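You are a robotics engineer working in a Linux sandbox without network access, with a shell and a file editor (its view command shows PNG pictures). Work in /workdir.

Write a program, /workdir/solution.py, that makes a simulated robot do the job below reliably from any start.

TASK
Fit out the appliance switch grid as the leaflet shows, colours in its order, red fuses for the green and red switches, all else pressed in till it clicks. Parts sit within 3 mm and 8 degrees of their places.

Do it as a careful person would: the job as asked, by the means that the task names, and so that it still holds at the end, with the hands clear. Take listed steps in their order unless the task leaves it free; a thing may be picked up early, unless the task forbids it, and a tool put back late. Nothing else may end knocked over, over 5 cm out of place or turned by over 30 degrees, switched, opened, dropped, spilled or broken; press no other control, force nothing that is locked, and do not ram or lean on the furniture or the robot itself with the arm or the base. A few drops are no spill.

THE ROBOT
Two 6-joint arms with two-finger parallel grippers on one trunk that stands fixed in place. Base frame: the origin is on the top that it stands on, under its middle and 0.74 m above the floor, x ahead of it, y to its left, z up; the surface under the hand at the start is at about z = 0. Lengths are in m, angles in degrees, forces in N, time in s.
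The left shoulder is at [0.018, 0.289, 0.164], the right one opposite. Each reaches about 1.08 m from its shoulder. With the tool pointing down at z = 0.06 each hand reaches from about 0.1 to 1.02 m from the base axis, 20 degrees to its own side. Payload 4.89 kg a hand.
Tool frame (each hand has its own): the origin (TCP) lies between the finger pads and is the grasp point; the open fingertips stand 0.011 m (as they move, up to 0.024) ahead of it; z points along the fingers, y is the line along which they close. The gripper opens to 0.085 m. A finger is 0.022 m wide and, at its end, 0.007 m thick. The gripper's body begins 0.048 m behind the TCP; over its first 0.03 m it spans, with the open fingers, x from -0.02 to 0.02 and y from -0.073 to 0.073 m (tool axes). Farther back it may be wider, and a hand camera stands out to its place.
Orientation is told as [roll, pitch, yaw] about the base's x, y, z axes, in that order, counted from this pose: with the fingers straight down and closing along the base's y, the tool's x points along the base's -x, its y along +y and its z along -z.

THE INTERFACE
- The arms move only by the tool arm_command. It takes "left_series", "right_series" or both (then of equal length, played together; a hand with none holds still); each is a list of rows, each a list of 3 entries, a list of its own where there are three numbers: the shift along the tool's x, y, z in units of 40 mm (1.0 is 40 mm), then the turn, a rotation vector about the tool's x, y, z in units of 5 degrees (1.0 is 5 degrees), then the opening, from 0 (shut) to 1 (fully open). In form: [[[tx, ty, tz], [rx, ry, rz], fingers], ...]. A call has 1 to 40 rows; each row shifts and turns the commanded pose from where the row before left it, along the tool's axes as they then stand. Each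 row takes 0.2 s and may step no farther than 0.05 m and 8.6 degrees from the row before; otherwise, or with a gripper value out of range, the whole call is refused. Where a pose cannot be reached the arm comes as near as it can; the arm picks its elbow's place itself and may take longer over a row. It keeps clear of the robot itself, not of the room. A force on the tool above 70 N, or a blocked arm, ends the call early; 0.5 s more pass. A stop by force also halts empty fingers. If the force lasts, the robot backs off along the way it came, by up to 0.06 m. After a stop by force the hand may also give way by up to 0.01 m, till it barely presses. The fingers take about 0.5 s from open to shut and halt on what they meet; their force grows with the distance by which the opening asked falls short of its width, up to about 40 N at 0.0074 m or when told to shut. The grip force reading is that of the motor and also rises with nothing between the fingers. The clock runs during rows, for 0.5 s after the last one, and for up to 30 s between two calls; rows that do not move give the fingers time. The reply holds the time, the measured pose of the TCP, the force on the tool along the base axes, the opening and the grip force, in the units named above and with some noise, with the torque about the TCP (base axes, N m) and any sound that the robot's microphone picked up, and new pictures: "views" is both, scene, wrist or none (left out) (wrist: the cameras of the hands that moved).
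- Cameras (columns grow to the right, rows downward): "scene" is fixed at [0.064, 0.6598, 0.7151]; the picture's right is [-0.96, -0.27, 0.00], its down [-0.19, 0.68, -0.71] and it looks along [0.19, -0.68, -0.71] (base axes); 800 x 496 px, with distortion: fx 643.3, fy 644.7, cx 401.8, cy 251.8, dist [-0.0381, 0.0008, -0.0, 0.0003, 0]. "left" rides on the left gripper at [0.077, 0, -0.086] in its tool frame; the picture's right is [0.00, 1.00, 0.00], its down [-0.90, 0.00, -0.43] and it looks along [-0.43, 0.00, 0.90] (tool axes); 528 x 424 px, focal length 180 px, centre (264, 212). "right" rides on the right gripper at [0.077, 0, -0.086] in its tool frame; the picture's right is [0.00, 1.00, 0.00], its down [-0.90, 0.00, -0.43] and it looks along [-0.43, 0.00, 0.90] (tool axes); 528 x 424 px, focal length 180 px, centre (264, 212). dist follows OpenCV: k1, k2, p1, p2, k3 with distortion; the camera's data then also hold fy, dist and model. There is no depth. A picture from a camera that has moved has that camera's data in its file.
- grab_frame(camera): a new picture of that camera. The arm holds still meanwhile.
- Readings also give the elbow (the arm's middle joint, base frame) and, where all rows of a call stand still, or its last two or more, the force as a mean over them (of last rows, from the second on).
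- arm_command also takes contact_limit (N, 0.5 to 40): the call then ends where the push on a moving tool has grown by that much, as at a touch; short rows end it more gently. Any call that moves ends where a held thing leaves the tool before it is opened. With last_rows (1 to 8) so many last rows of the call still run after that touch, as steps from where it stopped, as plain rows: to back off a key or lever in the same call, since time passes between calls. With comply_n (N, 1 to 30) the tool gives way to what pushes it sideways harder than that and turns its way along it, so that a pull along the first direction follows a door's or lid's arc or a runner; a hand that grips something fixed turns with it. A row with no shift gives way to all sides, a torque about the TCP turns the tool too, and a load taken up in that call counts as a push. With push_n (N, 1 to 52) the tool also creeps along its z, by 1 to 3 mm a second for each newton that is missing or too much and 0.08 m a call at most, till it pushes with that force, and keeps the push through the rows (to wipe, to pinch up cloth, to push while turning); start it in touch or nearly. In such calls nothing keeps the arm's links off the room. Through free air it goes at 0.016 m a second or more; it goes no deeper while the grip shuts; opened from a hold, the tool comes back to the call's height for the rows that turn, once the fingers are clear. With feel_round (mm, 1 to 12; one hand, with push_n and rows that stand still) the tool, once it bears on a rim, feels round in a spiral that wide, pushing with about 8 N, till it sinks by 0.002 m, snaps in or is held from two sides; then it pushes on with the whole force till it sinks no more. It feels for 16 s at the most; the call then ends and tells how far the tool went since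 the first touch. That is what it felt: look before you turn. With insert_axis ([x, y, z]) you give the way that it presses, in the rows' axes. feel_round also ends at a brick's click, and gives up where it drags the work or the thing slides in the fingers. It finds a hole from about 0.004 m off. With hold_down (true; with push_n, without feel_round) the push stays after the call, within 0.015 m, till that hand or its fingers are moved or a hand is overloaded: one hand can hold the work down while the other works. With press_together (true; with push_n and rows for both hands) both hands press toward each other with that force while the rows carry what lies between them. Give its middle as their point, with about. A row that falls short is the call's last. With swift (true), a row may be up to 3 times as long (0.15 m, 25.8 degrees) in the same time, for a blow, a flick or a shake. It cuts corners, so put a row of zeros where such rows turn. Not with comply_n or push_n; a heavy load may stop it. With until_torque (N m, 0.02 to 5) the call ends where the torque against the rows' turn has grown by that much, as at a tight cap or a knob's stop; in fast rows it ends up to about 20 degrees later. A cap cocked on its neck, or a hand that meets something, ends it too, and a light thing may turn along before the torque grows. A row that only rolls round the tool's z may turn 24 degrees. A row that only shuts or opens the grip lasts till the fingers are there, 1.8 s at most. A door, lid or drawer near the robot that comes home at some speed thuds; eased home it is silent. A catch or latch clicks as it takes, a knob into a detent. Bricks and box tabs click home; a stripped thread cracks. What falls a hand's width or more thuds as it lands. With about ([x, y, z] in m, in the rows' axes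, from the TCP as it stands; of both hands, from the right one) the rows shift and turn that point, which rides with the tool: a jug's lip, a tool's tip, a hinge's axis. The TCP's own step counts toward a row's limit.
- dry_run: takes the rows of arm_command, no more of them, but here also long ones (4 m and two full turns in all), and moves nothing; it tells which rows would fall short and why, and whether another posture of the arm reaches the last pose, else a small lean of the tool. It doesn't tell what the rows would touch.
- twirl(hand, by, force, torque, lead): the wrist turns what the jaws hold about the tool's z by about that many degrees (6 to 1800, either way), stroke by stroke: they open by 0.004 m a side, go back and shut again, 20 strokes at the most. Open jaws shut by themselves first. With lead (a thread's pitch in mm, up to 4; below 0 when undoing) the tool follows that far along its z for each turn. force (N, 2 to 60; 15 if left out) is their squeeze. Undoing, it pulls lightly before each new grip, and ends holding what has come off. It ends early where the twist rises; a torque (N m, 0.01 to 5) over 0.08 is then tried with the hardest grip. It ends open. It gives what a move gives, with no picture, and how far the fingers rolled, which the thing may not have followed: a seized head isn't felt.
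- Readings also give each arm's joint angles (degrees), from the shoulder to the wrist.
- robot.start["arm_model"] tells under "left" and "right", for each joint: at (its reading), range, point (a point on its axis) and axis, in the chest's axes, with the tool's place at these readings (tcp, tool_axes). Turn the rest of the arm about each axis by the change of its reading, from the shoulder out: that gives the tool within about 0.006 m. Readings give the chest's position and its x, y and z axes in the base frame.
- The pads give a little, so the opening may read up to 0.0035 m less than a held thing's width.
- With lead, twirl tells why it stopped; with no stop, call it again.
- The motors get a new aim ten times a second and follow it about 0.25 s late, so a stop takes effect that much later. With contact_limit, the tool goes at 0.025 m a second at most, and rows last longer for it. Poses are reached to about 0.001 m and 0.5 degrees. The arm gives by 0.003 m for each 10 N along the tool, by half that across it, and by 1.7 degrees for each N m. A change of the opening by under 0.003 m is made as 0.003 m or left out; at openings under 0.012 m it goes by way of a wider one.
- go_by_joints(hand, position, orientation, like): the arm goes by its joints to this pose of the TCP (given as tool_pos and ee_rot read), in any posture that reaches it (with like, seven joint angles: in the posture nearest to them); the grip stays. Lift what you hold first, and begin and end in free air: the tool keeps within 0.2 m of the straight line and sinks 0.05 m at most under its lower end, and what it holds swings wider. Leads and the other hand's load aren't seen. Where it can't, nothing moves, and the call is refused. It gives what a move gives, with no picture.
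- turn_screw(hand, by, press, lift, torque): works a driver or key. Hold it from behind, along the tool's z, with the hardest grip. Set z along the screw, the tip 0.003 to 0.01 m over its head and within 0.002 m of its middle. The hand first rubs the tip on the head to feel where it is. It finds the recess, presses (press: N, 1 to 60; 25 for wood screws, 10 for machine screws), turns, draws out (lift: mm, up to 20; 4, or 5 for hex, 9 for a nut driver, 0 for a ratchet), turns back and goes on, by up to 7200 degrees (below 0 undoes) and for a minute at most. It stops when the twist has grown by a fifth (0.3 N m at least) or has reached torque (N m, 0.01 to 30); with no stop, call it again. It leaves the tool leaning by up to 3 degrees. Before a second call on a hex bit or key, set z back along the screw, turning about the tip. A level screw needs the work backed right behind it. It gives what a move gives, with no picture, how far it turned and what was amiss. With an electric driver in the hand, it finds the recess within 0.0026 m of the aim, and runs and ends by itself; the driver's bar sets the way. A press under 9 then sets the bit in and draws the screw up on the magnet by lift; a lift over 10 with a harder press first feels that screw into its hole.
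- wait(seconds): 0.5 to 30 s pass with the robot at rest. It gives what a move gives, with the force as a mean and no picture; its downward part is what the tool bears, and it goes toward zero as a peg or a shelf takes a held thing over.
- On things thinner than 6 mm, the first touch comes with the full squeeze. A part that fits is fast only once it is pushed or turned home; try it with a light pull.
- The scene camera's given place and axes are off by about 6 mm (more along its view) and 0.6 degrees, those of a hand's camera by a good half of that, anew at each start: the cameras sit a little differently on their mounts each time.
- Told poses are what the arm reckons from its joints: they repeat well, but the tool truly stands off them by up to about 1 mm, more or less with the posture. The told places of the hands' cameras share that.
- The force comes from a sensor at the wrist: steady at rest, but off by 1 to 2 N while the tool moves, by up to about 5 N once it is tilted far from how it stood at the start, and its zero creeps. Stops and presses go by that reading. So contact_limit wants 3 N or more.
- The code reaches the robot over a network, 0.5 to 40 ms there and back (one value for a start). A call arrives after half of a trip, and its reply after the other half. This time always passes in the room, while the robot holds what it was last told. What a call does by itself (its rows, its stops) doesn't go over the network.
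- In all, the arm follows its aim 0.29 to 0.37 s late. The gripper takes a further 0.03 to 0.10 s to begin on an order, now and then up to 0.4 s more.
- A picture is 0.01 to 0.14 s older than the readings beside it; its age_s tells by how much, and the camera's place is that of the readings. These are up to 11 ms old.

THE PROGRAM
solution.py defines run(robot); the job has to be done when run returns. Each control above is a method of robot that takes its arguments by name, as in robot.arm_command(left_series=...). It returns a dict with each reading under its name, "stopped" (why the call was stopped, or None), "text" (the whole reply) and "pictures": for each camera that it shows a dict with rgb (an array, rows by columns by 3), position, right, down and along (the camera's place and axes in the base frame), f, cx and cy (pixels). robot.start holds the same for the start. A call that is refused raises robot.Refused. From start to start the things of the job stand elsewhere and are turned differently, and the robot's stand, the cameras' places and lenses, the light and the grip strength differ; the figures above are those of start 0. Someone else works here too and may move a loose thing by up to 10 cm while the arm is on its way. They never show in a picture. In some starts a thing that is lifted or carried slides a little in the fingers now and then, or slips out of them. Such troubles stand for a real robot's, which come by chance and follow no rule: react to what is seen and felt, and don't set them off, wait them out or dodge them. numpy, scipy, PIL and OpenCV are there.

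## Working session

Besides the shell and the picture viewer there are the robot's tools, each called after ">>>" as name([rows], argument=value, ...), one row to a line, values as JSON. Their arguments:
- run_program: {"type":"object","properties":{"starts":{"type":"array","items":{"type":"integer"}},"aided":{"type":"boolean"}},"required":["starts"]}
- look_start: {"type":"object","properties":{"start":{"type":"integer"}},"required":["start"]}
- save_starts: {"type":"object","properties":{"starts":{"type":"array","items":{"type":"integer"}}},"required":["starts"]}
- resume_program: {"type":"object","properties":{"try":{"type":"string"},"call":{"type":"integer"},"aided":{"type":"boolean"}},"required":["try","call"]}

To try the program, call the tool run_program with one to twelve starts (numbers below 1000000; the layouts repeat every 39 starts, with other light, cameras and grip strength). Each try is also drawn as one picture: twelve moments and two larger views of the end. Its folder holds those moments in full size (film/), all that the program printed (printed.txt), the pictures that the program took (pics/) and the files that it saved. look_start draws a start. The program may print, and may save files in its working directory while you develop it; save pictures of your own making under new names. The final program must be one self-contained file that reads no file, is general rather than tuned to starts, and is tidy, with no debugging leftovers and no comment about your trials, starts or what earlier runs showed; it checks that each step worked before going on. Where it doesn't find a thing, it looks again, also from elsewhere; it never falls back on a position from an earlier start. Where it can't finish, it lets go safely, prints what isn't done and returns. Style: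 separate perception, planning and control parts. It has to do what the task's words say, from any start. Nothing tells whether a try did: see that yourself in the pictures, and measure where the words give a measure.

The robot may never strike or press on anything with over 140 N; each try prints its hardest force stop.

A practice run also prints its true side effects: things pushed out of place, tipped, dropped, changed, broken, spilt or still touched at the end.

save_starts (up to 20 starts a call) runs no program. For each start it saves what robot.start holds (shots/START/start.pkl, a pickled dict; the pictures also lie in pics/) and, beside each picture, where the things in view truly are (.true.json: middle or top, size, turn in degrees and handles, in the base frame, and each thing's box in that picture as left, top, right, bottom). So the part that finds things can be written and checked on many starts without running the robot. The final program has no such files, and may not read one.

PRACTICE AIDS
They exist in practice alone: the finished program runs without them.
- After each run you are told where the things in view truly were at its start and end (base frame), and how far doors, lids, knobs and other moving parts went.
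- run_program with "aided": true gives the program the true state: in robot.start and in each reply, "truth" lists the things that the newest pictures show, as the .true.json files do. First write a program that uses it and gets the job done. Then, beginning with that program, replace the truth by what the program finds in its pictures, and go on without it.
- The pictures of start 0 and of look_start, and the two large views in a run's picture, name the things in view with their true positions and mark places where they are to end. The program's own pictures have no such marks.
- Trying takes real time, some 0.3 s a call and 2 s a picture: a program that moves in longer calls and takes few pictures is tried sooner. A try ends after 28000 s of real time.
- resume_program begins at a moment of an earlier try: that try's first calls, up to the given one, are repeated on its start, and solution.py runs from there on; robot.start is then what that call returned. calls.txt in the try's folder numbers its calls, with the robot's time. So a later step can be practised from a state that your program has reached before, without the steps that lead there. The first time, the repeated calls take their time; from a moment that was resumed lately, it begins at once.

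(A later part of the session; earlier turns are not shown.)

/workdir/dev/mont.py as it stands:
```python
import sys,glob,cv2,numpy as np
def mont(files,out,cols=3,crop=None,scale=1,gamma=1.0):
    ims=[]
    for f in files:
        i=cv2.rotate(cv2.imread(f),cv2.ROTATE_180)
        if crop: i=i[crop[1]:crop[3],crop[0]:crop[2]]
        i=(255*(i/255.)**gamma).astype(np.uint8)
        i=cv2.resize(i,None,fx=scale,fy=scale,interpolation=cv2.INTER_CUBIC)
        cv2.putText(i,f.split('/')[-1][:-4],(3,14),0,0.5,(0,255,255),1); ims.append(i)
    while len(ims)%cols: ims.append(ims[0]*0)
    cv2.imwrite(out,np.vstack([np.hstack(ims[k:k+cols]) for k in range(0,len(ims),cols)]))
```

>>> run_program(starts=[40,41,42,43,44,45,46,47,48,49,50,51], aided=true)

```text
start 40: the program ran to its end; ended at 40 s after 28 calls; force stops 0; side effects: none; picture: runs/014_start40/film.png
truly, at the start (base frame, m): blue fridge switch middle [0.174, 0.104, 0.013], turned -84.0 degrees; fuse holder middle [0.325, 0.135, 0.031], turned -90.0 degrees; fuse cap middle [0.189, -0.114, 0.009], turned 170.0 degrees; green hood switch middle [0.269, 0.137, 0.025], turned -141.0 degrees; fuse holder middle [0.325, 0.181, 0.031], turned -90.0 degrees; fuse cap middle [0.477, -0.043, 0.009], turned -72.0 degrees; yellow washer switch middle [0.235, 0.313, 0.02], turned 87.0 degrees; fuse holder middle [0.153, 0.234, 0.012], turned 143.0 degrees; fuse cap middle [0.27, -0.201, 0.021], turned 126.0 degrees; red hob switch middle [0.178, 0.169, 0.018], turned 176.0 degrees; fuse holder middle [0.319, 0.297, 0.024], turned -153.0 degrees; fuse cap middle [0.333, -0.194, 0.021], turned 122.0 degrees; cover plate middle [0.41, 0.21, 0.024], turned -90.0 degrees; cover plate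 middle [0.41, -0.19, 0.024], turned -90.0 degrees; name strip middle [0.477, 0.141, 0.007], turned -87.0 degrees; blue work t-shirt middle [0.378, 0.479, 0.054], its own corners (two of the hem, then the upper outer ends) [[0.467, 0.449, 0.002], [0.418, 0.468, 0.001], [0.481, 0.54, 0.016], [0.451, 0.522, 0.005]], the middle of its top edge [0.349, 0.484, 0.098], 10% lying open
truly, at the end (base frame, m): blue fridge switch middle [0.174, 0.104, 0.013], turned -84.0 degrees; fuse holder middle [0.325, 0.135, 0.031], turned -90.0 degrees; fuse cap middle [0.189, -0.114, 0.009], turned 170.0 degrees; green hood switch middle [0.269, 0.137, 0.025], turned -141.0 degrees; fuse holder middle [0.325, 0.181, 0.031], turned -90.0 degrees; fuse cap middle [0.477, -0.043, 0.009], turned -72.0 degrees; yellow washer switch middle [0.235, 0.313, 0.02], turned 87.0 degrees; fuse holder middle [0.153, 0.234, 0.012], turned 143.0 degrees; fuse cap middle [0.27, -0.201, 0.021], turned 126.0 degrees; red hob switch middle [0.178, 0.169, 0.018], turned 176.0 degrees; fuse holder middle [0.319, 0.297, 0.024], turned -153.0 degrees; fuse cap middle [0.333, -0.194, 0.021], turned 122.0 degrees; cover plate middle [0.41, 0.21, 0.024], turned -90.0 degrees; cover plate middle [0.41, -0.19, 0.024], turned -90.0 degrees; name strip middle [0.477, 0.141, 0.007], turned -87.0 degrees
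right [ 45. -40.  90.  50.  90.   0.] 1
left [-34. -15. 107.  92.  90. -34.] 1
left [ -7. -34. 117.  84.  90.  -7.] 1
left [ 8. -4. 97. 94. 90.  8.] 1
left [ 34. -11. 104.  93.  90.  34.] 1
left [ 47.  -4. 105. 116. 106.  45.] 1
left [ 45. -40.  90.  50.  90.   0.] 1
right [-34. -15. 107.  92.  90. -34.] 1
right [ -7. -34. 117.  84.  90.  -7.] 1
right [ 8. -4. 97. 94. 90.  8.] 1
right [ 34. -11. 104.  93.  90.  34.] 1
right [ 47.  -4. 105. 116. 106.  45.] 1
right [ 45. -40.  90.  50.  90.   0.] 1

start 41: the program ran to its end; ended at 39 s after 28 calls; force stops 0; side effects: none; picture: runs/014_start41/film.png
truly, at the start (base frame, m): brown fuse middle [0.24, -0.057, 0.025], turned -90.0 degrees; red fuse middle [0.24, -0.015, 0.025], turned -90.0 degrees; brown fuse middle [0.24, -0.099, 0.025], turned -90.0 degrees; red fuse middle [0.24, -0.141, 0.025], turned -90.0 degrees; blue fridge switch middle [0.165, 0.18, 0.013], turned -20.0 degrees; fuse holder middle [0.318, 0.219, 0.024], turned -32.0 degrees; fuse cap middle [0.219, 0.231, 0.021], turned 115.0 degrees; green hood switch middle [0.489, 0.229, 0.013], turned 136.0 degrees; fuse holder middle [0.428, 0.025, 0.024], turned -2.0 degrees; fuse cap middle [0.273, -0.014, 0.021], turned -132.0 degrees; yellow washer switch middle [0.273, 0.349, 0.025], turned -4.0 degrees; fuse holder middle [0.176, 0.274, 0.012], turned -48.0 degrees; fuse cap middle [0.269, -0.107, 0.021], turned 110.0 degrees; red hob switch middle [0.264, 0.233, 0.025], turned 177.0 degrees; fuse holder middle [0.339, 0.417, 0.018], turned 86.0 degrees; fuse cap middle [0.306, -0.115, 0.021], turned 37.0 degrees
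truly, at the end (base frame, m): brown fuse middle [0.24, -0.057, 0.025], turned -90.0 degrees; red fuse middle [0.24, -0.015, 0.025], turned -90.0 degrees; brown fuse middle [0.24, -0.099, 0.025], turned -90.0 degrees; red fuse middle [0.24, -0.141, 0.025], turned -90.0 degrees; blue fridge switch middle [0.165, 0.18, 0.013], turned -20.0 degrees; fuse holder middle [0.318, 0.219, 0.024], turned -32.0 degrees; fuse cap middle [0.219, 0.231, 0.021], turned 115.0 degrees; green hood switch middle [0.489, 0.229, 0.013], turned 136.0 degrees; fuse holder middle [0.428, 0.025, 0.024], turned -2.0 degrees; fuse cap middle [0.273, -0.014, 0.021], turned -132.0 degrees; yellow washer switch middle [0.273, 0.349, 0.025], turned -4.0 degrees; fuse holder middle [0.176, 0.274, 0.012], turned -48.0 degrees; fuse cap middle [0.269, -0.107, 0.021], turned 110.0 degrees; red hob switch middle [0.264, 0.233, 0.025], turned 177.0 degrees; fuse holder middle [0.339, 0.417, 0.018], turned 86.0 degrees; fuse cap middle [0.306, -0.115, 0.021], turned 37.0 degrees
right [ 45. -40.  90.  50.  90.   0.] 1
left [-34. -15. 107.  92.  90. -34.] 1
left [ -7. -34. 117.  84.  90.  -7.] 1
left [ 8. -4. 97. 94. 90.  8.] 1
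left [ 34. -11. 104.  93.  90.  34.] 1
left [ 47.  -4. 105. 116. 106.  45.] 1
left [ 45. -40.  90.  50.  90.   0.] 1
right [-34. -15. 107.  92.  90. -34.] 1
right [ -7. -34. 117.  84.  90.  -7.] 1
right [ 8. -4. 97. 94. 90.  8.] 1
right [ 34. -11. 104.  93.  90.  34.] 1
right [ 47.  -4. 105. 116. 106.  45.] 1
right [ 45. -40.  90.  50.  90.   0.] 1

start 42: the program ran to its end; ended at 42 s after 28 calls; force stops 0; side effects: none; picture: runs/014_start42/film.png
truly, at the start (base frame, m): blue fridge switch middle [0.25, 0.186, 0.025], turned -113.0 degrees; fuse holder middle [0.477, 0.001, 0.019], turned 10.0 degrees; fuse cap middle [0.521, -0.06, 0.008], turned -66.0 degrees; green hood switch middle [0.16, 0.046, 0.013], turned 93.0 degrees; fuse holder middle [0.488, 0.082, 0.012], turned -10.0 degrees; fuse cap middle [0.19, -0.106, 0.009], turned -135.0 degrees; yellow washer switch middle [0.242, 0.319, 0.018], turned 91.0 degrees; fuse holder middle [0.163, 0.098, 0.012], turned 136.0 degrees; fuse cap middle [0.282, -0.238, 0.021], turned 150.0 degrees; red hob switch middle [0.484, 0.23, 0.013], turned 19.0 degrees; fuse holder middle [0.295, 0.296, 0.024], turned 169.0 degrees; fuse cap middle [0.3, -0.197, 0.021], turned 79.0 degrees; cover plate middle [0.41, 0.21, 0.024], turned -90.0 degrees; cover plate middle [0.41, -0.19, 0.024], turned -90.0 degrees; name strip middle [0.42, 0.01, 0.025], turned -90.0 degrees; switch grid leaflet middle [0.626, 0.043, 0.133], turned -89.0 degrees
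truly, at the end (base frame, m): brown fuse middle [0.24, -0.157, 0.025], turned -90.0 degrees; red fuse middle [0.24, -0.115, 0.025], turned -90.0 degrees; brown fuse middle [0.24, -0.199, 0.025], turned -90.0 degrees; red fuse middle [0.24, -0.241, 0.025], turned -90.0 degrees; blue fridge switch middle [0.25, 0.186, 0.025], turned -113.0 degrees; fuse holder middle [0.477, 0.001, 0.019], turned 10.0 degrees; fuse cap middle [0.521, -0.06, 0.008], turned -66.0 degrees; green hood switch middle [0.16, 0.046, 0.013], turned 93.0 degrees; fuse holder middle [0.488, 0.082, 0.012], turned -10.0 degrees; fuse cap middle [0.19, -0.106, 0.009], turned -135.0 degrees; yellow washer switch middle [0.242, 0.319, 0.018], turned 91.0 degrees; fuse holder middle [0.163, 0.098, 0.012], turned 136.0 degrees; fuse cap middle [0.282, -0.238, 0.021], turned 150.0 degrees; red hob switch middle [0.484, 0.23, 0.013], turned 19.0 degrees; fuse holder middle [0.295, 0.296, 0.024], turned 169.0 degrees; fuse cap middle [0.3, -0.197, 0.021], turned 79.0 degrees
right [ 45. -40.  90.  50.  90.   0.] 1
left [-34. -15. 107.  92.  90. -34.] 1
left [ -7. -34. 117.  84.  90.  -7.] 1
left [ 8. -4. 97. 94. 90.  8.] 1
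left [ 34. -11. 104.  93.  90.  34.] 1
left [ 47.  -4. 105. 116. 106.  45.] 1
left [ 45. -40.  90.  50.  90.   0.] 1
right [-34. -15. 107.  92.  90. -34.] 1
right [ -7. -34. 117.  84.  90.  -7.] 1
right [ 8. -4. 97. 94. 90.  8.] 1
right [ 34. -11. 104.  93.  90.  34.] 1
right [ 47.  -4. 105. 116. 106.  45.] 1
right [ 45. -40.  90.  50.  90.   0.] 1

start 43: the program ran to its end; ended at 40 s after 28 calls; force stops 0; side effects: none; picture: runs/014_start43/film.png
truly, at the start (base frame, m): brown fuse middle [0.24, -0.157, 0.025], turned -90.0 degrees; red fuse middle [0.24, -0.115, 0.025], turned -90.0 degrees; brown fuse middle [0.24, -0.199, 0.025], turned -90.0 degrees; red fuse middle [0.24, -0.241, 0.025], turned -90.0 degrees; blue fridge switch middle [0.245, 0.227, 0.034], turned -90.0 degrees; fuse holder middle [0.339, 0.174, 0.024], turned 20.0 degrees; fuse cap middle [0.453, -0.082, 0.021], turned 62.0 degrees; green hood switch middle [0.17, 0.145, 0.013], turned -20.0 degrees; fuse holder middle [0.169, 0.005, 0.012], turned -55.0 degrees; fuse cap middle [0.175, -0.063, 0.009], turned -46.0 degrees; yellow washer switch middle [0.245, 0.294, 0.025], turned -30.0 degrees; fuse holder middle [0.325, 0.227, 0.031], turned -90.0 degrees; fuse cap middle [0.318, -0.188, 0.021], turned 12.0 degrees; red hob switch middle [0.277, 0.172, 0.025], turned 89.0 degrees; fuse holder middle [0.325, 0.273, 0.031], turned -90.0 degrees; fuse cap middle [0.351, -0.219, 0.021], turned 36.0 degrees
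truly, at the end (base frame, m): brown fuse middle [0.24, -0.157, 0.025], turned -90.0 degrees; red fuse middle [0.24, -0.115, 0.025], turned -90.0 degrees; brown fuse middle [0.24, -0.199, 0.025], turned -90.0 degrees; red fuse middle [0.24, -0.241, 0.025], turned -90.0 degrees; blue fridge switch middle [0.245, 0.227, 0.034], turned -90.0 degrees; fuse holder middle [0.339, 0.174, 0.024], turned 20.0 degrees; fuse cap middle [0.453, -0.082, 0.021], turned 62.0 degrees; green hood switch middle [0.17, 0.145, 0.013], turned -20.0 degrees; fuse holder middle [0.169, 0.005, 0.012], turned -55.0 degrees; fuse cap middle [0.175, -0.063, 0.009], turned -46.0 degrees; yellow washer switch middle [0.245, 0.294, 0.025], turned -30.0 degrees; fuse holder middle [0.325, 0.227, 0.031], turned -90.0 degrees; fuse cap middle [0.318, -0.188, 0.021], turned 12.0 degrees; red hob switch middle [0.277, 0.172, 0.025], turned 89.0 degrees; fuse holder middle [0.325, 0.273, 0.031], turned -90.0 degrees; fuse cap middle [0.351, -0.219, 0.021], turned 36.0 degrees
right [ 45. -40.  90.  50.  90.   0.] 1
left [-34. -15. 107.  92.  90. -34.] 1
left [ -7. -34. 117.  84.  90.  -7.] 1
left [ 8. -4. 97. 94. 90.  8.] 1
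left [ 34. -11. 104.  93.  90.  34.] 1
left [ 47.  -4. 105. 116. 106.  45.] 1
left [ 45. -40.  90.  50.  90.   0.] 1
right [-34. -15. 107.  92.  90. -34.] 1
right [ -7. -34. 117.  84.  90.  -7.] 1
right [ 8. -4. 97. 94. 90.  8.] 1
right [ 34. -11. 104.  93.  90.  34.] 1
right [ 47.  -4. 105. 116. 106.  45.] 1
right [ 45. -40.  90.  50.  90.   0.] 1

start 44: the program ran to its end; ended at 42 s after 28 calls; force stops 0; side effects: none; picture: runs/014_start44/film.png
truly, at the start (base frame, m): brown fuse middle [0.24, -0.157, 0.025], turned -90.0 degrees; red fuse middle [0.24, -0.115, 0.025], turned -90.0 degrees; brown fuse middle [0.24, -0.199, 0.025], turned -90.0 degrees; red fuse middle [0.24, -0.241, 0.025], turned -90.0 degrees; blue fridge switch middle [0.181, 0.21, 0.017], turned 169.0 degrees; fuse holder middle [0.29, 0.168, 0.024], turned 140.0 degrees; fuse cap middle [0.478, 0.161, 0.009], turned 45.0 degrees; green hood switch middle [0.225, 0.115, 0.025], turned 166.0 degrees; fuse holder middle [0.174, 0.041, 0.012], turned 6.0 degrees; fuse cap middle [0.186, -0.125, 0.009], turned -47.0 degrees; yellow washer switch middle [0.206, 0.313, 0.018], turned 89.0 degrees; fuse holder middle [0.478, 0.204, 0.017], turned -3.0 degrees; fuse cap middle [0.47, -0.244, 0.009], turned 89.0 degrees; red hob switch middle [0.343, 0.191, 0.025], turned -2.0 degrees; fuse holder middle [0.337, 0.241, 0.024], turned -96.0 degrees; fuse cap middle [0.315, -0.253, 0.021], turned -90.0 degrees
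truly, at the end (base frame, m): brown fuse middle [0.24, -0.157, 0.025], turned -90.0 degrees; red fuse middle [0.24, -0.115, 0.025], turned -90.0 degrees; brown fuse middle [0.24, -0.199, 0.025], turned -90.0 degrees; red fuse middle [0.24, -0.241, 0.025], turned -90.0 degrees; blue fridge switch middle [0.181, 0.21, 0.017], turned 169.0 degrees; fuse holder middle [0.29, 0.168, 0.024], turned 140.0 degrees; fuse cap middle [0.478, 0.161, 0.009], turned 45.0 degrees; green hood switch middle [0.225, 0.115, 0.025], turned 166.0 degrees; fuse holder middle [0.174, 0.041, 0.012], turned 6.0 degrees; fuse cap middle [0.186, -0.125, 0.009], turned -47.0 degrees; yellow washer switch middle [0.206, 0.313, 0.018], turned 89.0 degrees; fuse holder middle [0.478, 0.204, 0.017], turned -3.0 degrees; fuse cap middle [0.47, -0.244, 0.009], turned 89.0 degrees; red hob switch middle [0.343, 0.191, 0.025], turned -2.0 degrees; fuse holder middle [0.337, 0.241, 0.024], turned -96.0 degrees; fuse cap middle [0.315, -0.253, 0.021], turned -90.0 degrees
right [ 45. -40.  90.  50.  90.   0.] 1
left [-34. -15. 107.  92.  90. -34.] 1
left [ -7. -34. 117.  84.  90.  -7.] 1
left [ 8. -4. 97. 94. 90.  8.] 1
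left [ 34. -11. 104.  93.  90.  34.] 1
left [ 47.  -4. 105. 116. 106.  45.] 1
left [ 45. -40.  90.  50.  90.   0.] 1
right [-34. -15. 107.  92.  90. -34.] 1
right [ -7. -34. 117.  84.  90.  -7.] 1
right [ 8. -4. 97. 94. 90.  8.] 1
right [ 34. -11. 104.  93.  90.  34.] 1
right [ 47.  -4. 105. 116. 106.  45.] 1
right [ 45. -40.  90.  50.  90.   0.] 1

start 45: the program ran to its end; ended at 41 s after 28 calls; force stops 0; side effects: none; picture: runs/014_start45/film.png
truly, at the start (base frame, m): blue fridge switch middle [0.421, 0.279, 0.021], turned -15.0 degrees; fuse holder middle [0.275, 0.185, 0.031], turned -90.0 degrees; fuse cap middle [0.387, -0.029, 0.021], turned 33.0 degrees; green hood switch middle [0.196, 0.21, 0.025], turned -98.0 degrees; fuse holder middle [0.105, 0.264, 0.012], turned -147.0 degrees; fuse cap middle [0.155, -0.113, 0.021], turned -111.0 degrees; yellow washer switch middle [0.209, 0.344, 0.025], turned -148.0 degrees; fuse holder middle [0.125, 0.165, 0.012], turned -79.0 degrees; fuse cap middle [0.231, -0.183, 0.021], turned -169.0 degrees; red hob switch middle [0.286, 0.24, 0.025], turned -56.0 degrees; fuse holder middle [0.278, 0.337, 0.024], turned -123.0 degrees; fuse cap middle [0.256, -0.146, 0.021], turned 3.0 degrees; cover plate middle [0.36, 0.26, 0.024], turned -90.0 degrees; cover plate middle [0.36, -0.14, 0.024], turned -90.0 degrees; name strip middle [0.395, 0.106, 0.019], turned 91.0 degrees; blue work t-shirt middle [0.328, 0.529, 0.054], its own corners (two of the hem, then the upper outer ends) [[0.417, 0.5, 0.002], [0.368, 0.518, 0.001], [0.431, 0.59, 0.016], [0.401, 0.572, 0.005]], the middle of its top edge [0.298, 0.534, 0.098], 10% lying open
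truly, at the end (base frame, m): blue fridge switch middle [0.421, 0.279, 0.021], turned -15.0 degrees; fuse holder middle [0.275, 0.185, 0.031], turned -90.0 degrees; fuse cap middle [0.387, -0.029, 0.021], turned 33.0 degrees; green hood switch middle [0.196, 0.21, 0.025], turned -98.0 degrees; fuse holder middle [0.105, 0.264, 0.012], turned -147.0 degrees; fuse cap middle [0.155, -0.113, 0.021], turned -111.0 degrees; yellow washer switch middle [0.209, 0.344, 0.025], turned -148.0 degrees; fuse holder middle [0.125, 0.165, 0.012], turned -79.0 degrees; fuse cap middle [0.231, -0.183, 0.021], turned -169.0 degrees; red hob switch middle [0.286, 0.24, 0.025], turned -56.0 degrees; fuse holder middle [0.278, 0.337, 0.024], turned -123.0 degrees; fuse cap middle [0.256, -0.146, 0.021], turned 3.0 degrees; cover plate middle [0.36, 0.26, 0.024], turned -90.0 degrees; cover plate middle [0.36, -0.14, 0.024], turned -90.0 degrees; name strip middle [0.395, 0.106, 0.019], turned 91.0 degrees
right [ 45. -40.  90.  50.  90.   0.] 1
left [-34. -15. 107.  92.  90. -34.] 1
left [ -7. -34. 117.  84.  90.  -7.] 1
left [ 8. -4. 97. 94. 90.  8.] 1
left [ 34. -11. 104.  93.  90.  34.] 1
left [ 47.  -4. 105. 116. 106.  45.] 1
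left [ 45. -40.  90.  50.  90.   0.] 1
right [-34. -15. 107.  92.  90. -34.] 1
right [ -7. -34. 117.  84.  90.  -7.] 1
right [ 8. -4. 97. 94. 90.  8.] 1
right [ 34. -11. 104.  93.  90.  34.] 1
right [ 47.  -4. 105. 116. 106.  45.] 1
right [ 45. -40.  90.  50.  90.   0.] 1

start 46: the program ran to its end; ended at 42 s after 28 calls; force stops 0; side effects: none; picture: runs/014_start46/film.png
truly, at the start (base frame, m): blue fridge switch middle [0.308, 0.151, 0.025], turned -76.0 degrees; fuse holder middle [0.162, -0.026, 0.012], turned -124.0 degrees; fuse cap middle [0.204, -0.186, 0.021], turned -168.0 degrees; green hood switch middle [0.471, 0.042, 0.02], turned 0.0 degrees; fuse holder middle [0.181, 0.102, 0.018], turned 180.0 degrees; fuse cap middle [0.405, -0.089, 0.021], turned -178.0 degrees; yellow washer switch middle [0.245, 0.223, 0.034], turned -90.0 degrees; fuse holder middle [0.478, 0.154, 0.017], turned -3.0 degrees; fuse cap middle [0.315, -0.257, 0.021], turned -90.0 degrees; red hob switch middle [0.411, 0.042, 0.025], turned -2.0 degrees; fuse holder middle [0.322, 0.263, 0.019], turned 90.0 degrees; fuse cap middle [0.344, -0.271, 0.021], turned -176.0 degrees; cover plate middle [0.41, 0.16, 0.024], turned -90.0 degrees; cover plate middle [0.41, -0.24, 0.024], turned -90.0 degrees; name strip middle [0.487, -0.143, 0.007], turned 89.0 degrees; switch grid leaflet middle [0.643, -0.085, 0.133], turned -90.0 degrees
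truly, at the end (base frame, m): brown fuse middle [0.24, -0.207, 0.025], turned -90.0 degrees; red fuse middle [0.24, -0.165, 0.025], turned -90.0 degrees; brown fuse middle [0.24, -0.249, 0.025], turned -90.0 degrees; red fuse middle [0.24, -0.291, 0.025], turned -90.0 degrees; blue fridge switch middle [0.308, 0.151, 0.025], turned -76.0 degrees; fuse holder middle [0.162, -0.026, 0.012], turned -124.0 degrees; fuse cap middle [0.204, -0.186, 0.021], turned -168.0 degrees; green hood switch middle [0.471, 0.042, 0.02], turned 0.0 degrees; fuse holder middle [0.181, 0.102, 0.018], turned 180.0 degrees; fuse cap middle [0.405, -0.089, 0.021], turned -178.0 degrees; yellow washer switch middle [0.245, 0.223, 0.034], turned -90.0 degrees; fuse holder middle [0.478, 0.154, 0.017], turned -3.0 degrees; fuse cap middle [0.315, -0.257, 0.021], turned -90.0 degrees; red hob switch middle [0.411, 0.042, 0.025], turned -2.0 degrees; fuse holder middle [0.322, 0.263, 0.019], turned 90.0 degrees; fuse cap middle [0.344, -0.271, 0.021], turned -176.0 degrees
right [ 45. -40.  90.  50.  90.   0.] 1
left [-34. -15. 107.  92.  90. -34.] 1
left [ -7. -34. 117.  84.  90.  -7.] 1
left [ 8. -4. 97. 94. 90.  8.] 1
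left [ 34. -11. 104.  93.  90.  34.] 1
left [ 47.  -4. 105. 116. 106.  45.] 1
left [ 45. -40.  90.  50.  90.   0.] 1
right [-34. -15. 107.  92.  90. -34.] 1
right [ -7. -34. 117.  84.  90.  -7.] 1
right [ 8. -4. 97. 94. 90.  8.] 1
right [ 34. -11. 104.  93.  90.  34.] 1
right [ 47.  -4. 105. 116. 106.  45.] 1
right [ 45. -40.  90.  50.  90.   0.] 1

start 47: the program ran to its end; ended at 41 s after 28 calls; force stops 0; side effects: none; picture: runs/014_start47/film.png
truly, at the start (base frame, m): brown fuse middle [0.19, -0.099, 0.025], turned -90.0 degrees; blue fridge switch middle [0.252, 0.282, 0.025], turned -86.0 degrees; fuse holder middle [0.373, 0.172, 0.024], turned 111.0 degrees; fuse cap middle [0.226, -0.033, 0.021], turned 12.0 degrees; green hood switch middle [0.376, 0.045, 0.025], turned -98.0 degrees; fuse holder middle [0.112, 0.126, 0.012], turned -153.0 degrees; fuse cap middle [0.43, 0.054, 0.009], turned 166.0 degrees; yellow washer switch middle [0.173, 0.379, 0.025], turned 83.0 degrees; fuse holder middle [0.104, 0.282, 0.012], turned 54.0 degrees; fuse cap middle [0.154, -0.08, 0.021], turned -19.0 degrees; red hob switch middle [0.103, 0.196, 0.013], turned 123.0 degrees; fuse holder middle [0.256, 0.394, 0.024], turned -178.0 degrees; fuse cap middle [0.163, -0.146, 0.021], turned 98.0 degrees; cover plate middle [0.36, 0.31, 0.024], turned -90.0 degrees; name strip middle [0.39, 0.116, 0.019], turned 2.0 degrees; blue work t-shirt middle [0.328, 0.579, 0.054], its own corners (two of the hem, then the upper outer ends) [[0.417, 0.55, 0.002], [0.368, 0.568, 0.001], [0.431, 0.64, 0.016], [0.401, 0.622, 0.005]], the middle of its top edge [0.298, 0.584, 0.098], 10% lying open
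truly, at the end (base frame, m): blue fridge switch middle [0.252, 0.282, 0.025], turned -86.0 degrees; fuse holder middle [0.373, 0.172, 0.024], turned 111.0 degrees; green hood switch middle [0.376, 0.045, 0.025], turned -98.0 degrees; fuse holder middle [0.112, 0.126, 0.012], turned -153.0 degrees; fuse cap middle [0.43, 0.054, 0.009], turned 166.0 degrees; yellow washer switch middle [0.173, 0.379, 0.025], turned 83.0 degrees; fuse holder middle [0.104, 0.282, 0.012], turned 54.0 degrees; red hob switch middle [0.103, 0.196, 0.013], turned 123.0 degrees; fuse holder middle [0.256, 0.394, 0.024], turned -178.0 degrees; cover plate middle [0.36, 0.31, 0.024], turned -90.0 degrees; cover plate middle [0.36, -0.09, 0.024], turned -90.0 degrees; name strip middle [0.39, 0.116, 0.019], turned 2.0 degrees
right [ 45. -40.  90.  50.  90.   0.] 1
left [-34. -15. 107.  92.  90. -34.] 1
left [ -7. -34. 117.  84.  90.  -7.] 1
left [ 8. -4. 97. 94. 90.  8.] 1
left [ 34. -11. 104.  93.  90.  34.] 1
left [ 47.  -4. 105. 116. 106.  45.] 1
left [ 45. -40.  90.  50.  90.   0.] 1
right [-34. -15. 107.  92.  90. -34.] 1
right [ -7. -34. 117.  84.  90.  -7.] 1
right [ 8. -4. 97. 94. 90.  8.] 1
right [ 34. -11. 104.  93.  90.  34.] 1
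right [ 47.  -4. 105. 116. 106.  45.] 1
right [ 45. -40.  90.  50.  90.   0.] 1

start 48: the program ran to its end; ended at 41 s after 28 calls; force stops 0; side effects: none; picture: runs/014_start48/film.png
truly, at the start (base frame, m): blue fridge switch middle [0.245, 0.327, 0.034], turned -90.0 degrees; fuse holder middle [0.415, 0.2, 0.024], turned 1.0 degrees; fuse cap middle [0.475, 0.279, 0.009], turned -49.0 degrees; green hood switch middle [0.161, 0.266, 0.013], turned 169.0 degrees; fuse holder middle [0.165, 0.11, 0.012], turned -68.0 degrees; fuse cap middle [0.171, -0.038, 0.009], turned -95.0 degrees; yellow washer switch middle [0.245, 0.373, 0.034], turned -90.0 degrees; fuse holder middle [0.325, 0.327, 0.031], turned -90.0 degrees; fuse cap middle [0.353, -0.115, 0.021], turned 93.0 degrees; red hob switch middle [0.241, 0.244, 0.025], turned 123.0 degrees; fuse holder middle [0.325, 0.373, 0.031], turned -90.0 degrees; fuse cap middle [0.346, -0.082, 0.021], turned -88.0 degrees; cover plate middle [0.41, 0.31, 0.024], turned -90.0 degrees; cover plate middle [0.41, -0.09, 0.024], turned -90.0 degrees; name strip middle [0.42, 0.11, 0.025], turned -90.0 degrees; blue work t-shirt middle [0.378, 0.579, 0.054], its own corners (two of the hem, then the upper outer ends) [[0.467, 0.549, 0.002], [0.418, 0.568, 0.001], [0.481, 0.64, 0.016], [0.451, 0.622, 0.005]], the middle of its top edge [0.349, 0.584, 0.098], 10% lying open
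truly, at the end (base frame, m): blue fridge switch middle [0.245, 0.327, 0.034], turned -90.0 degrees; fuse holder middle [0.415, 0.2, 0.024], turned 1.0 degrees; fuse cap middle [0.475, 0.279, 0.009], turned -49.0 degrees; green hood switch middle [0.161, 0.266, 0.013], turned 169.0 degrees; fuse holder middle [0.165, 0.11, 0.012], turned -68.0 degrees; fuse cap middle [0.171, -0.038, 0.009], turned -95.0 degrees; yellow washer switch middle [0.245, 0.373, 0.034], turned -90.0 degrees; fuse holder middle [0.325, 0.327, 0.031], turned -90.0 degrees; fuse cap middle [0.353, -0.115, 0.021], turned 93.0 degrees; red hob switch middle [0.241, 0.244, 0.025], turned 123.0 degrees; fuse holder middle [0.325, 0.373, 0.031], turned -90.0 degrees; fuse cap middle [0.346, -0.082, 0.021], turned -88.0 degrees; cover plate middle [0.41, 0.31, 0.024], turned -90.0 degrees; cover plate middle [0.41, -0.09, 0.024], turned -90.0 degrees; name strip middle [0.42, 0.11, 0.025], turned -90.0 degrees
right [ 45. -40.  90.  50.  90.   0.] 1
left [-34. -15. 107.  92.  90. -34.] 1
left [ -7. -34. 117.  84.  90.  -7.] 1
left [ 8. -4. 97. 94. 90.  8.] 1
left [ 34. -11. 104.  93.  90.  34.] 1
left [ 47.  -4. 105. 116. 106.  45.] 1
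left [ 45. -40.  90.  50.  90.   0.] 1
right [-34. -15. 107.  92.  90. -34.] 1
right [ -7. -34. 117.  84.  90.  -7.] 1
right [ 8. -4. 97. 94. 90.  8.] 1
right [ 34. -11. 104.  93.  90.  34.] 1
right [ 47.  -4. 105. 116. 106.  45.] 1
right [ 45. -40.  90.  50.  90.   0.] 1

start 49: the program ran to its end; ended at 42 s after 28 calls; force stops 0; side effects: none; picture: runs/014_start49/film.png
truly, at the start (base frame, m): blue fridge switch middle [0.253, 0.125, 0.025], turned 135.0 degrees; fuse holder middle [0.329, 0.237, 0.024], turned 63.0 degrees; fuse cap middle [0.455, 0.082, 0.021], turned -97.0 degrees; green hood switch middle [0.167, 0.182, 0.013], turned 60.0 degrees; fuse holder middle [0.173, -0.009, 0.012], turned 59.0 degrees; fuse cap middle [0.188, -0.098, 0.009], turned -33.0 degrees; yellow washer switch middle [0.219, 0.319, 0.019], turned 80.0 degrees; fuse holder middle [0.477, 0.196, 0.019], turned -10.0 degrees; fuse cap middle [0.275, -0.201, 0.021], turned -176.0 degrees; red hob switch middle [0.317, 0.119, 0.025], turned -1.0 degrees; fuse holder middle [0.332, 0.296, 0.024], turned 147.0 degrees; fuse cap middle [0.349, -0.237, 0.021], turned -137.0 degrees; cover plate middle [0.41, 0.21, 0.024], turned -90.0 degrees; cover plate middle [0.41, -0.19, 0.024], turned -90.0 degrees; name strip middle [0.482, -0.028, 0.007], turned -84.0 degrees; switch grid leaflet middle [0.619, 0.081, 0.133], turned -92.0 degrees
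truly, at the end (base frame, m): blue fridge switch middle [0.253, 0.125, 0.025], turned 135.0 degrees; fuse holder middle [0.329, 0.237, 0.024], turned 63.0 degrees; fuse cap middle [0.455, 0.082, 0.021], turned -97.0 degrees; green hood switch middle [0.167, 0.182, 0.013], turned 60.0 degrees; fuse holder middle [0.173, -0.009, 0.012], turned 59.0 degrees; fuse cap middle [0.188, -0.098, 0.009], turned -33.0 degrees; yellow washer switch middle [0.219, 0.319, 0.019], turned 80.0 degrees; fuse holder middle [0.477, 0.196, 0.019], turned -10.0 degrees; fuse cap middle [0.275, -0.201, 0.021], turned -176.0 degrees; red hob switch middle [0.317, 0.119, 0.025], turned -1.0 degrees; fuse holder middle [0.332, 0.296, 0.024], turned 147.0 degrees; fuse cap middle [0.349, -0.237, 0.021], turned -137.0 degrees; cover plate middle [0.41, 0.21, 0.024], turned -90.0 degrees; cover plate middle [0.41, -0.19, 0.024], turned -90.0 degrees; name strip middle [0.482, -0.028, 0.007], turned -84.0 degrees
right [ 45. -40.  90.  50.  90.   0.] 1
left [-34. -15. 107.  92.  90. -34.] 1
left [ -7. -34. 117.  84.  90.  -7.] 1
left [ 8. -4. 97. 94. 90.  8.] 1
left [ 34. -11. 104.  93.  90.  34.] 1
left [ 47.  -4. 105. 116. 106.  45.] 1
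left [ 45. -40.  90.  50.  90.   0.] 1
right [-34. -15. 107.  92.  90. -34.] 1
right [ -7. -34. 117.  84.  90.  -7.] 1
right [ 8. -4. 97. 94. 90.  8.] 1
right [ 34. -11. 104.  93.  90.  34.] 1
right [ 47.  -4. 105. 116. 106.  45.] 1
right [ 45. -40.  90.  50.  90.   0.] 1

start 50: the program ran to its end; ended at 41 s after 28 calls; force stops 0; side effects: none; picture: runs/014_start50/film.png
truly, at the start (base frame, m): brown fuse middle [0.24, -0.157, 0.025], turned -90.0 degrees; red fuse middle [0.24, -0.115, 0.025], turned -90.0 degrees; brown fuse middle [0.24, -0.199, 0.025], turned -90.0 degrees; red fuse middle [0.24, -0.241, 0.025], turned -90.0 degrees; blue fridge switch middle [0.347, 0.186, 0.025], turned -20.0 degrees; fuse holder middle [0.186, -0.101, 0.019], turned 180.0 degrees; fuse cap middle [0.172, -0.165, 0.009], turned -42.0 degrees; green hood switch middle [0.325, -0.152, 0.025], turned 41.0 degrees; fuse holder middle [0.401, -0.057, 0.024], turned -101.0 degrees; fuse cap middle [0.276, -0.171, 0.021], turned 37.0 degrees; fuse holder middle [0.307, 0.129, 0.024], turned 171.0 degrees; fuse cap middle [0.302, -0.231, 0.021], turned -134.0 degrees; red hob switch middle [0.163, 0.015, 0.013], turned -19.0 degrees; fuse holder middle [0.325, 0.273, 0.031], turned -90.0 degrees; fuse cap middle [0.21, -0.203, 0.021], turned -84.0 degrees; cover plate middle [0.41, 0.21, 0.024], turned -90.0 degrees
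truly, at the end (base frame, m): brown fuse middle [0.24, -0.157, 0.025], turned -90.0 degrees; red fuse middle [0.24, -0.115, 0.025], turned -90.0 degrees; brown fuse middle [0.24, -0.199, 0.025], turned -90.0 degrees; red fuse middle [0.24, -0.241, 0.025], turned -90.0 degrees; blue fridge switch middle [0.347, 0.186, 0.025], turned -20.0 degrees; fuse holder middle [0.186, -0.101, 0.019], turned 180.0 degrees; fuse cap middle [0.172, -0.165, 0.009], turned -42.0 degrees; green hood switch middle [0.325, -0.152, 0.025], turned 41.0 degrees; fuse holder middle [0.401, -0.057, 0.024], turned -101.0 degrees; fuse cap middle [0.276, -0.171, 0.021], turned 37.0 degrees; yellow washer switch middle [0.252, 0.296, 0.025], turned 13.0 degrees; fuse holder middle [0.307, 0.129, 0.024], turned 171.0 degrees; fuse cap middle [0.302, -0.231, 0.021], turned -134.0 degrees; red hob switch middle [0.163, 0.015, 0.013], turned -19.0 degrees; fuse holder middle [0.325, 0.273, 0.031], turned -90.0 degrees; fuse cap middle [0.21, -0.203, 0.021], turned -84.0 degrees
right [ 45. -40.  90.  50.  90.   0.] 1
left [-34. -15. 107.  92.  90. -34.] 1
left [ -7. -34. 117.  84.  90.  -7.] 1
left [ 8. -4. 97. 94. 90.  8.] 1
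left [ 34. -11. 104.  93.  90.  34.] 1
left [ 47.  -4. 105. 116. 106.  45.] 1
left [ 45. -40.  90.  50.  90.   0.] 1
right [-34. -15. 107.  92.  90. -34.] 1
right [ -7. -34. 117.  84.  90.  -7.] 1
right [ 8. -4. 97. 94. 90.  8.] 1
right [ 34. -11. 104.  93.  90.  34.] 1
right [ 47.  -4. 105. 116. 106.  45.] 1
right [ 45. -40.  90.  50.  90.   0.] 1

start 51: the program ran to its end; ended at 39 s after 28 calls; force stops 0; side effects: none; picture: runs/014_start51/film.png
truly, at the start (base frame, m): blue fridge switch middle [0.483, 0.209, 0.016], turned 14.0 degrees; fuse holder middle [0.325, 0.185, 0.031], turned -90.0 degrees; fuse cap middle [0.486, -0.083, 0.009], turned 89.0 degrees; green hood switch middle [0.216, 0.206, 0.025], turned 164.0 degrees; fuse holder middle [0.334, -0.049, 0.024], turned -61.0 degrees; fuse cap middle [0.184, 0.131, 0.009], turned 105.0 degrees; yellow washer switch middle [0.234, 0.331, 0.025], turned -17.0 degrees; fuse holder middle [0.265, 0.264, 0.024], turned -4.0 degrees; fuse cap middle [0.21, -0.177, 0.021], turned 162.0 degrees; red hob switch middle [0.168, 0.036, 0.013], turned -37.0 degrees; fuse holder middle [0.3, 0.342, 0.024], turned 91.0 degrees; fuse cap middle [0.315, -0.203, 0.021], turned -90.0 degrees; cover plate middle [0.41, 0.26, 0.024], turned -90.0 degrees; cover plate middle [0.41, -0.14, 0.024], turned -90.0 degrees; name strip middle [0.392, 0.045, 0.019], turned -92.0 degrees; switch grid leaflet middle [0.65, 0.1, 0.133], turned -91.0 degrees
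truly, at the end (base frame, m): brown fuse middle [0.24, -0.107, 0.025], turned -90.0 degrees; red fuse middle [0.24, -0.065, 0.025], turned -90.0 degrees; brown fuse middle [0.24, -0.149, 0.025], turned -90.0 degrees; red fuse middle [0.24, -0.191, 0.025], turned -90.0 degrees; blue fridge switch middle [0.483, 0.209, 0.016], turned 14.0 degrees; fuse holder middle [0.325, 0.185, 0.031], turned -90.0 degrees; fuse cap middle [0.486, -0.083, 0.009], turned 89.0 degrees; green hood switch middle [0.216, 0.206, 0.025], turned 164.0 degrees; fuse holder middle [0.334, -0.049, 0.024], turned -61.0 degrees; fuse cap middle [0.184, 0.131, 0.009], turned 105.0 degrees; yellow washer switch middle [0.234, 0.331, 0.025], turned -17.0 degrees; fuse holder middle [0.265, 0.264, 0.024], turned -4.0 degrees; fuse cap middle [0.21, -0.177, 0.021], turned 162.0 degrees; red hob switch middle [0.168, 0.036, 0.013], turned -37.0 degrees; fuse holder middle [0.3, 0.342, 0.024], turned 91.0 degrees; fuse cap middle [0.315, -0.203, 0.021], turned -90.0 degrees
right [ 45. -40.  90.  50.  90.   0.] 1
left [-34. -15. 107.  92.  90. -34.] 1
left [ -7. -34. 117.  84.  90.  -7.] 1
left [ 8. -4. 97. 94. 90.  8.] 1
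left [ 34. -11. 104.  93.  90.  34.] 1
left [ 47.  -4. 105. 116. 106.  45.] 1
left [ 45. -40.  90.  50.  90.   0.] 1
right [-34. -15. 107.  92.  90. -34.] 1
right [ -7. -34. 117.  84.  90.  -7.] 1
right [ 8. -4. 97. 94. 90.  8.] 1
right [ 34. -11. 104.  93.  90.  34.] 1
right [ 47.  -4. 105. 116. 106.  45.] 1
right [ 45. -40.  90.  50.  90.   0.] 1
```

```bash
cd /workdir; python3 -c "
import sys; sys.path.insert(0,'dev')
from mont import *
fs=[]
for s in (45,49):
    fs+=sorted(glob.glob(f'runs/014_start{s}/pics/*_left.png'))[1:]+sorted(glob.glob(f'runs/014_start{s}/pics/*_right.png'))[1:]
mont(fs,'view/a.png',5,crop=(0,80,528,424),scale=0.72)
"
```

```text
(no output)
```

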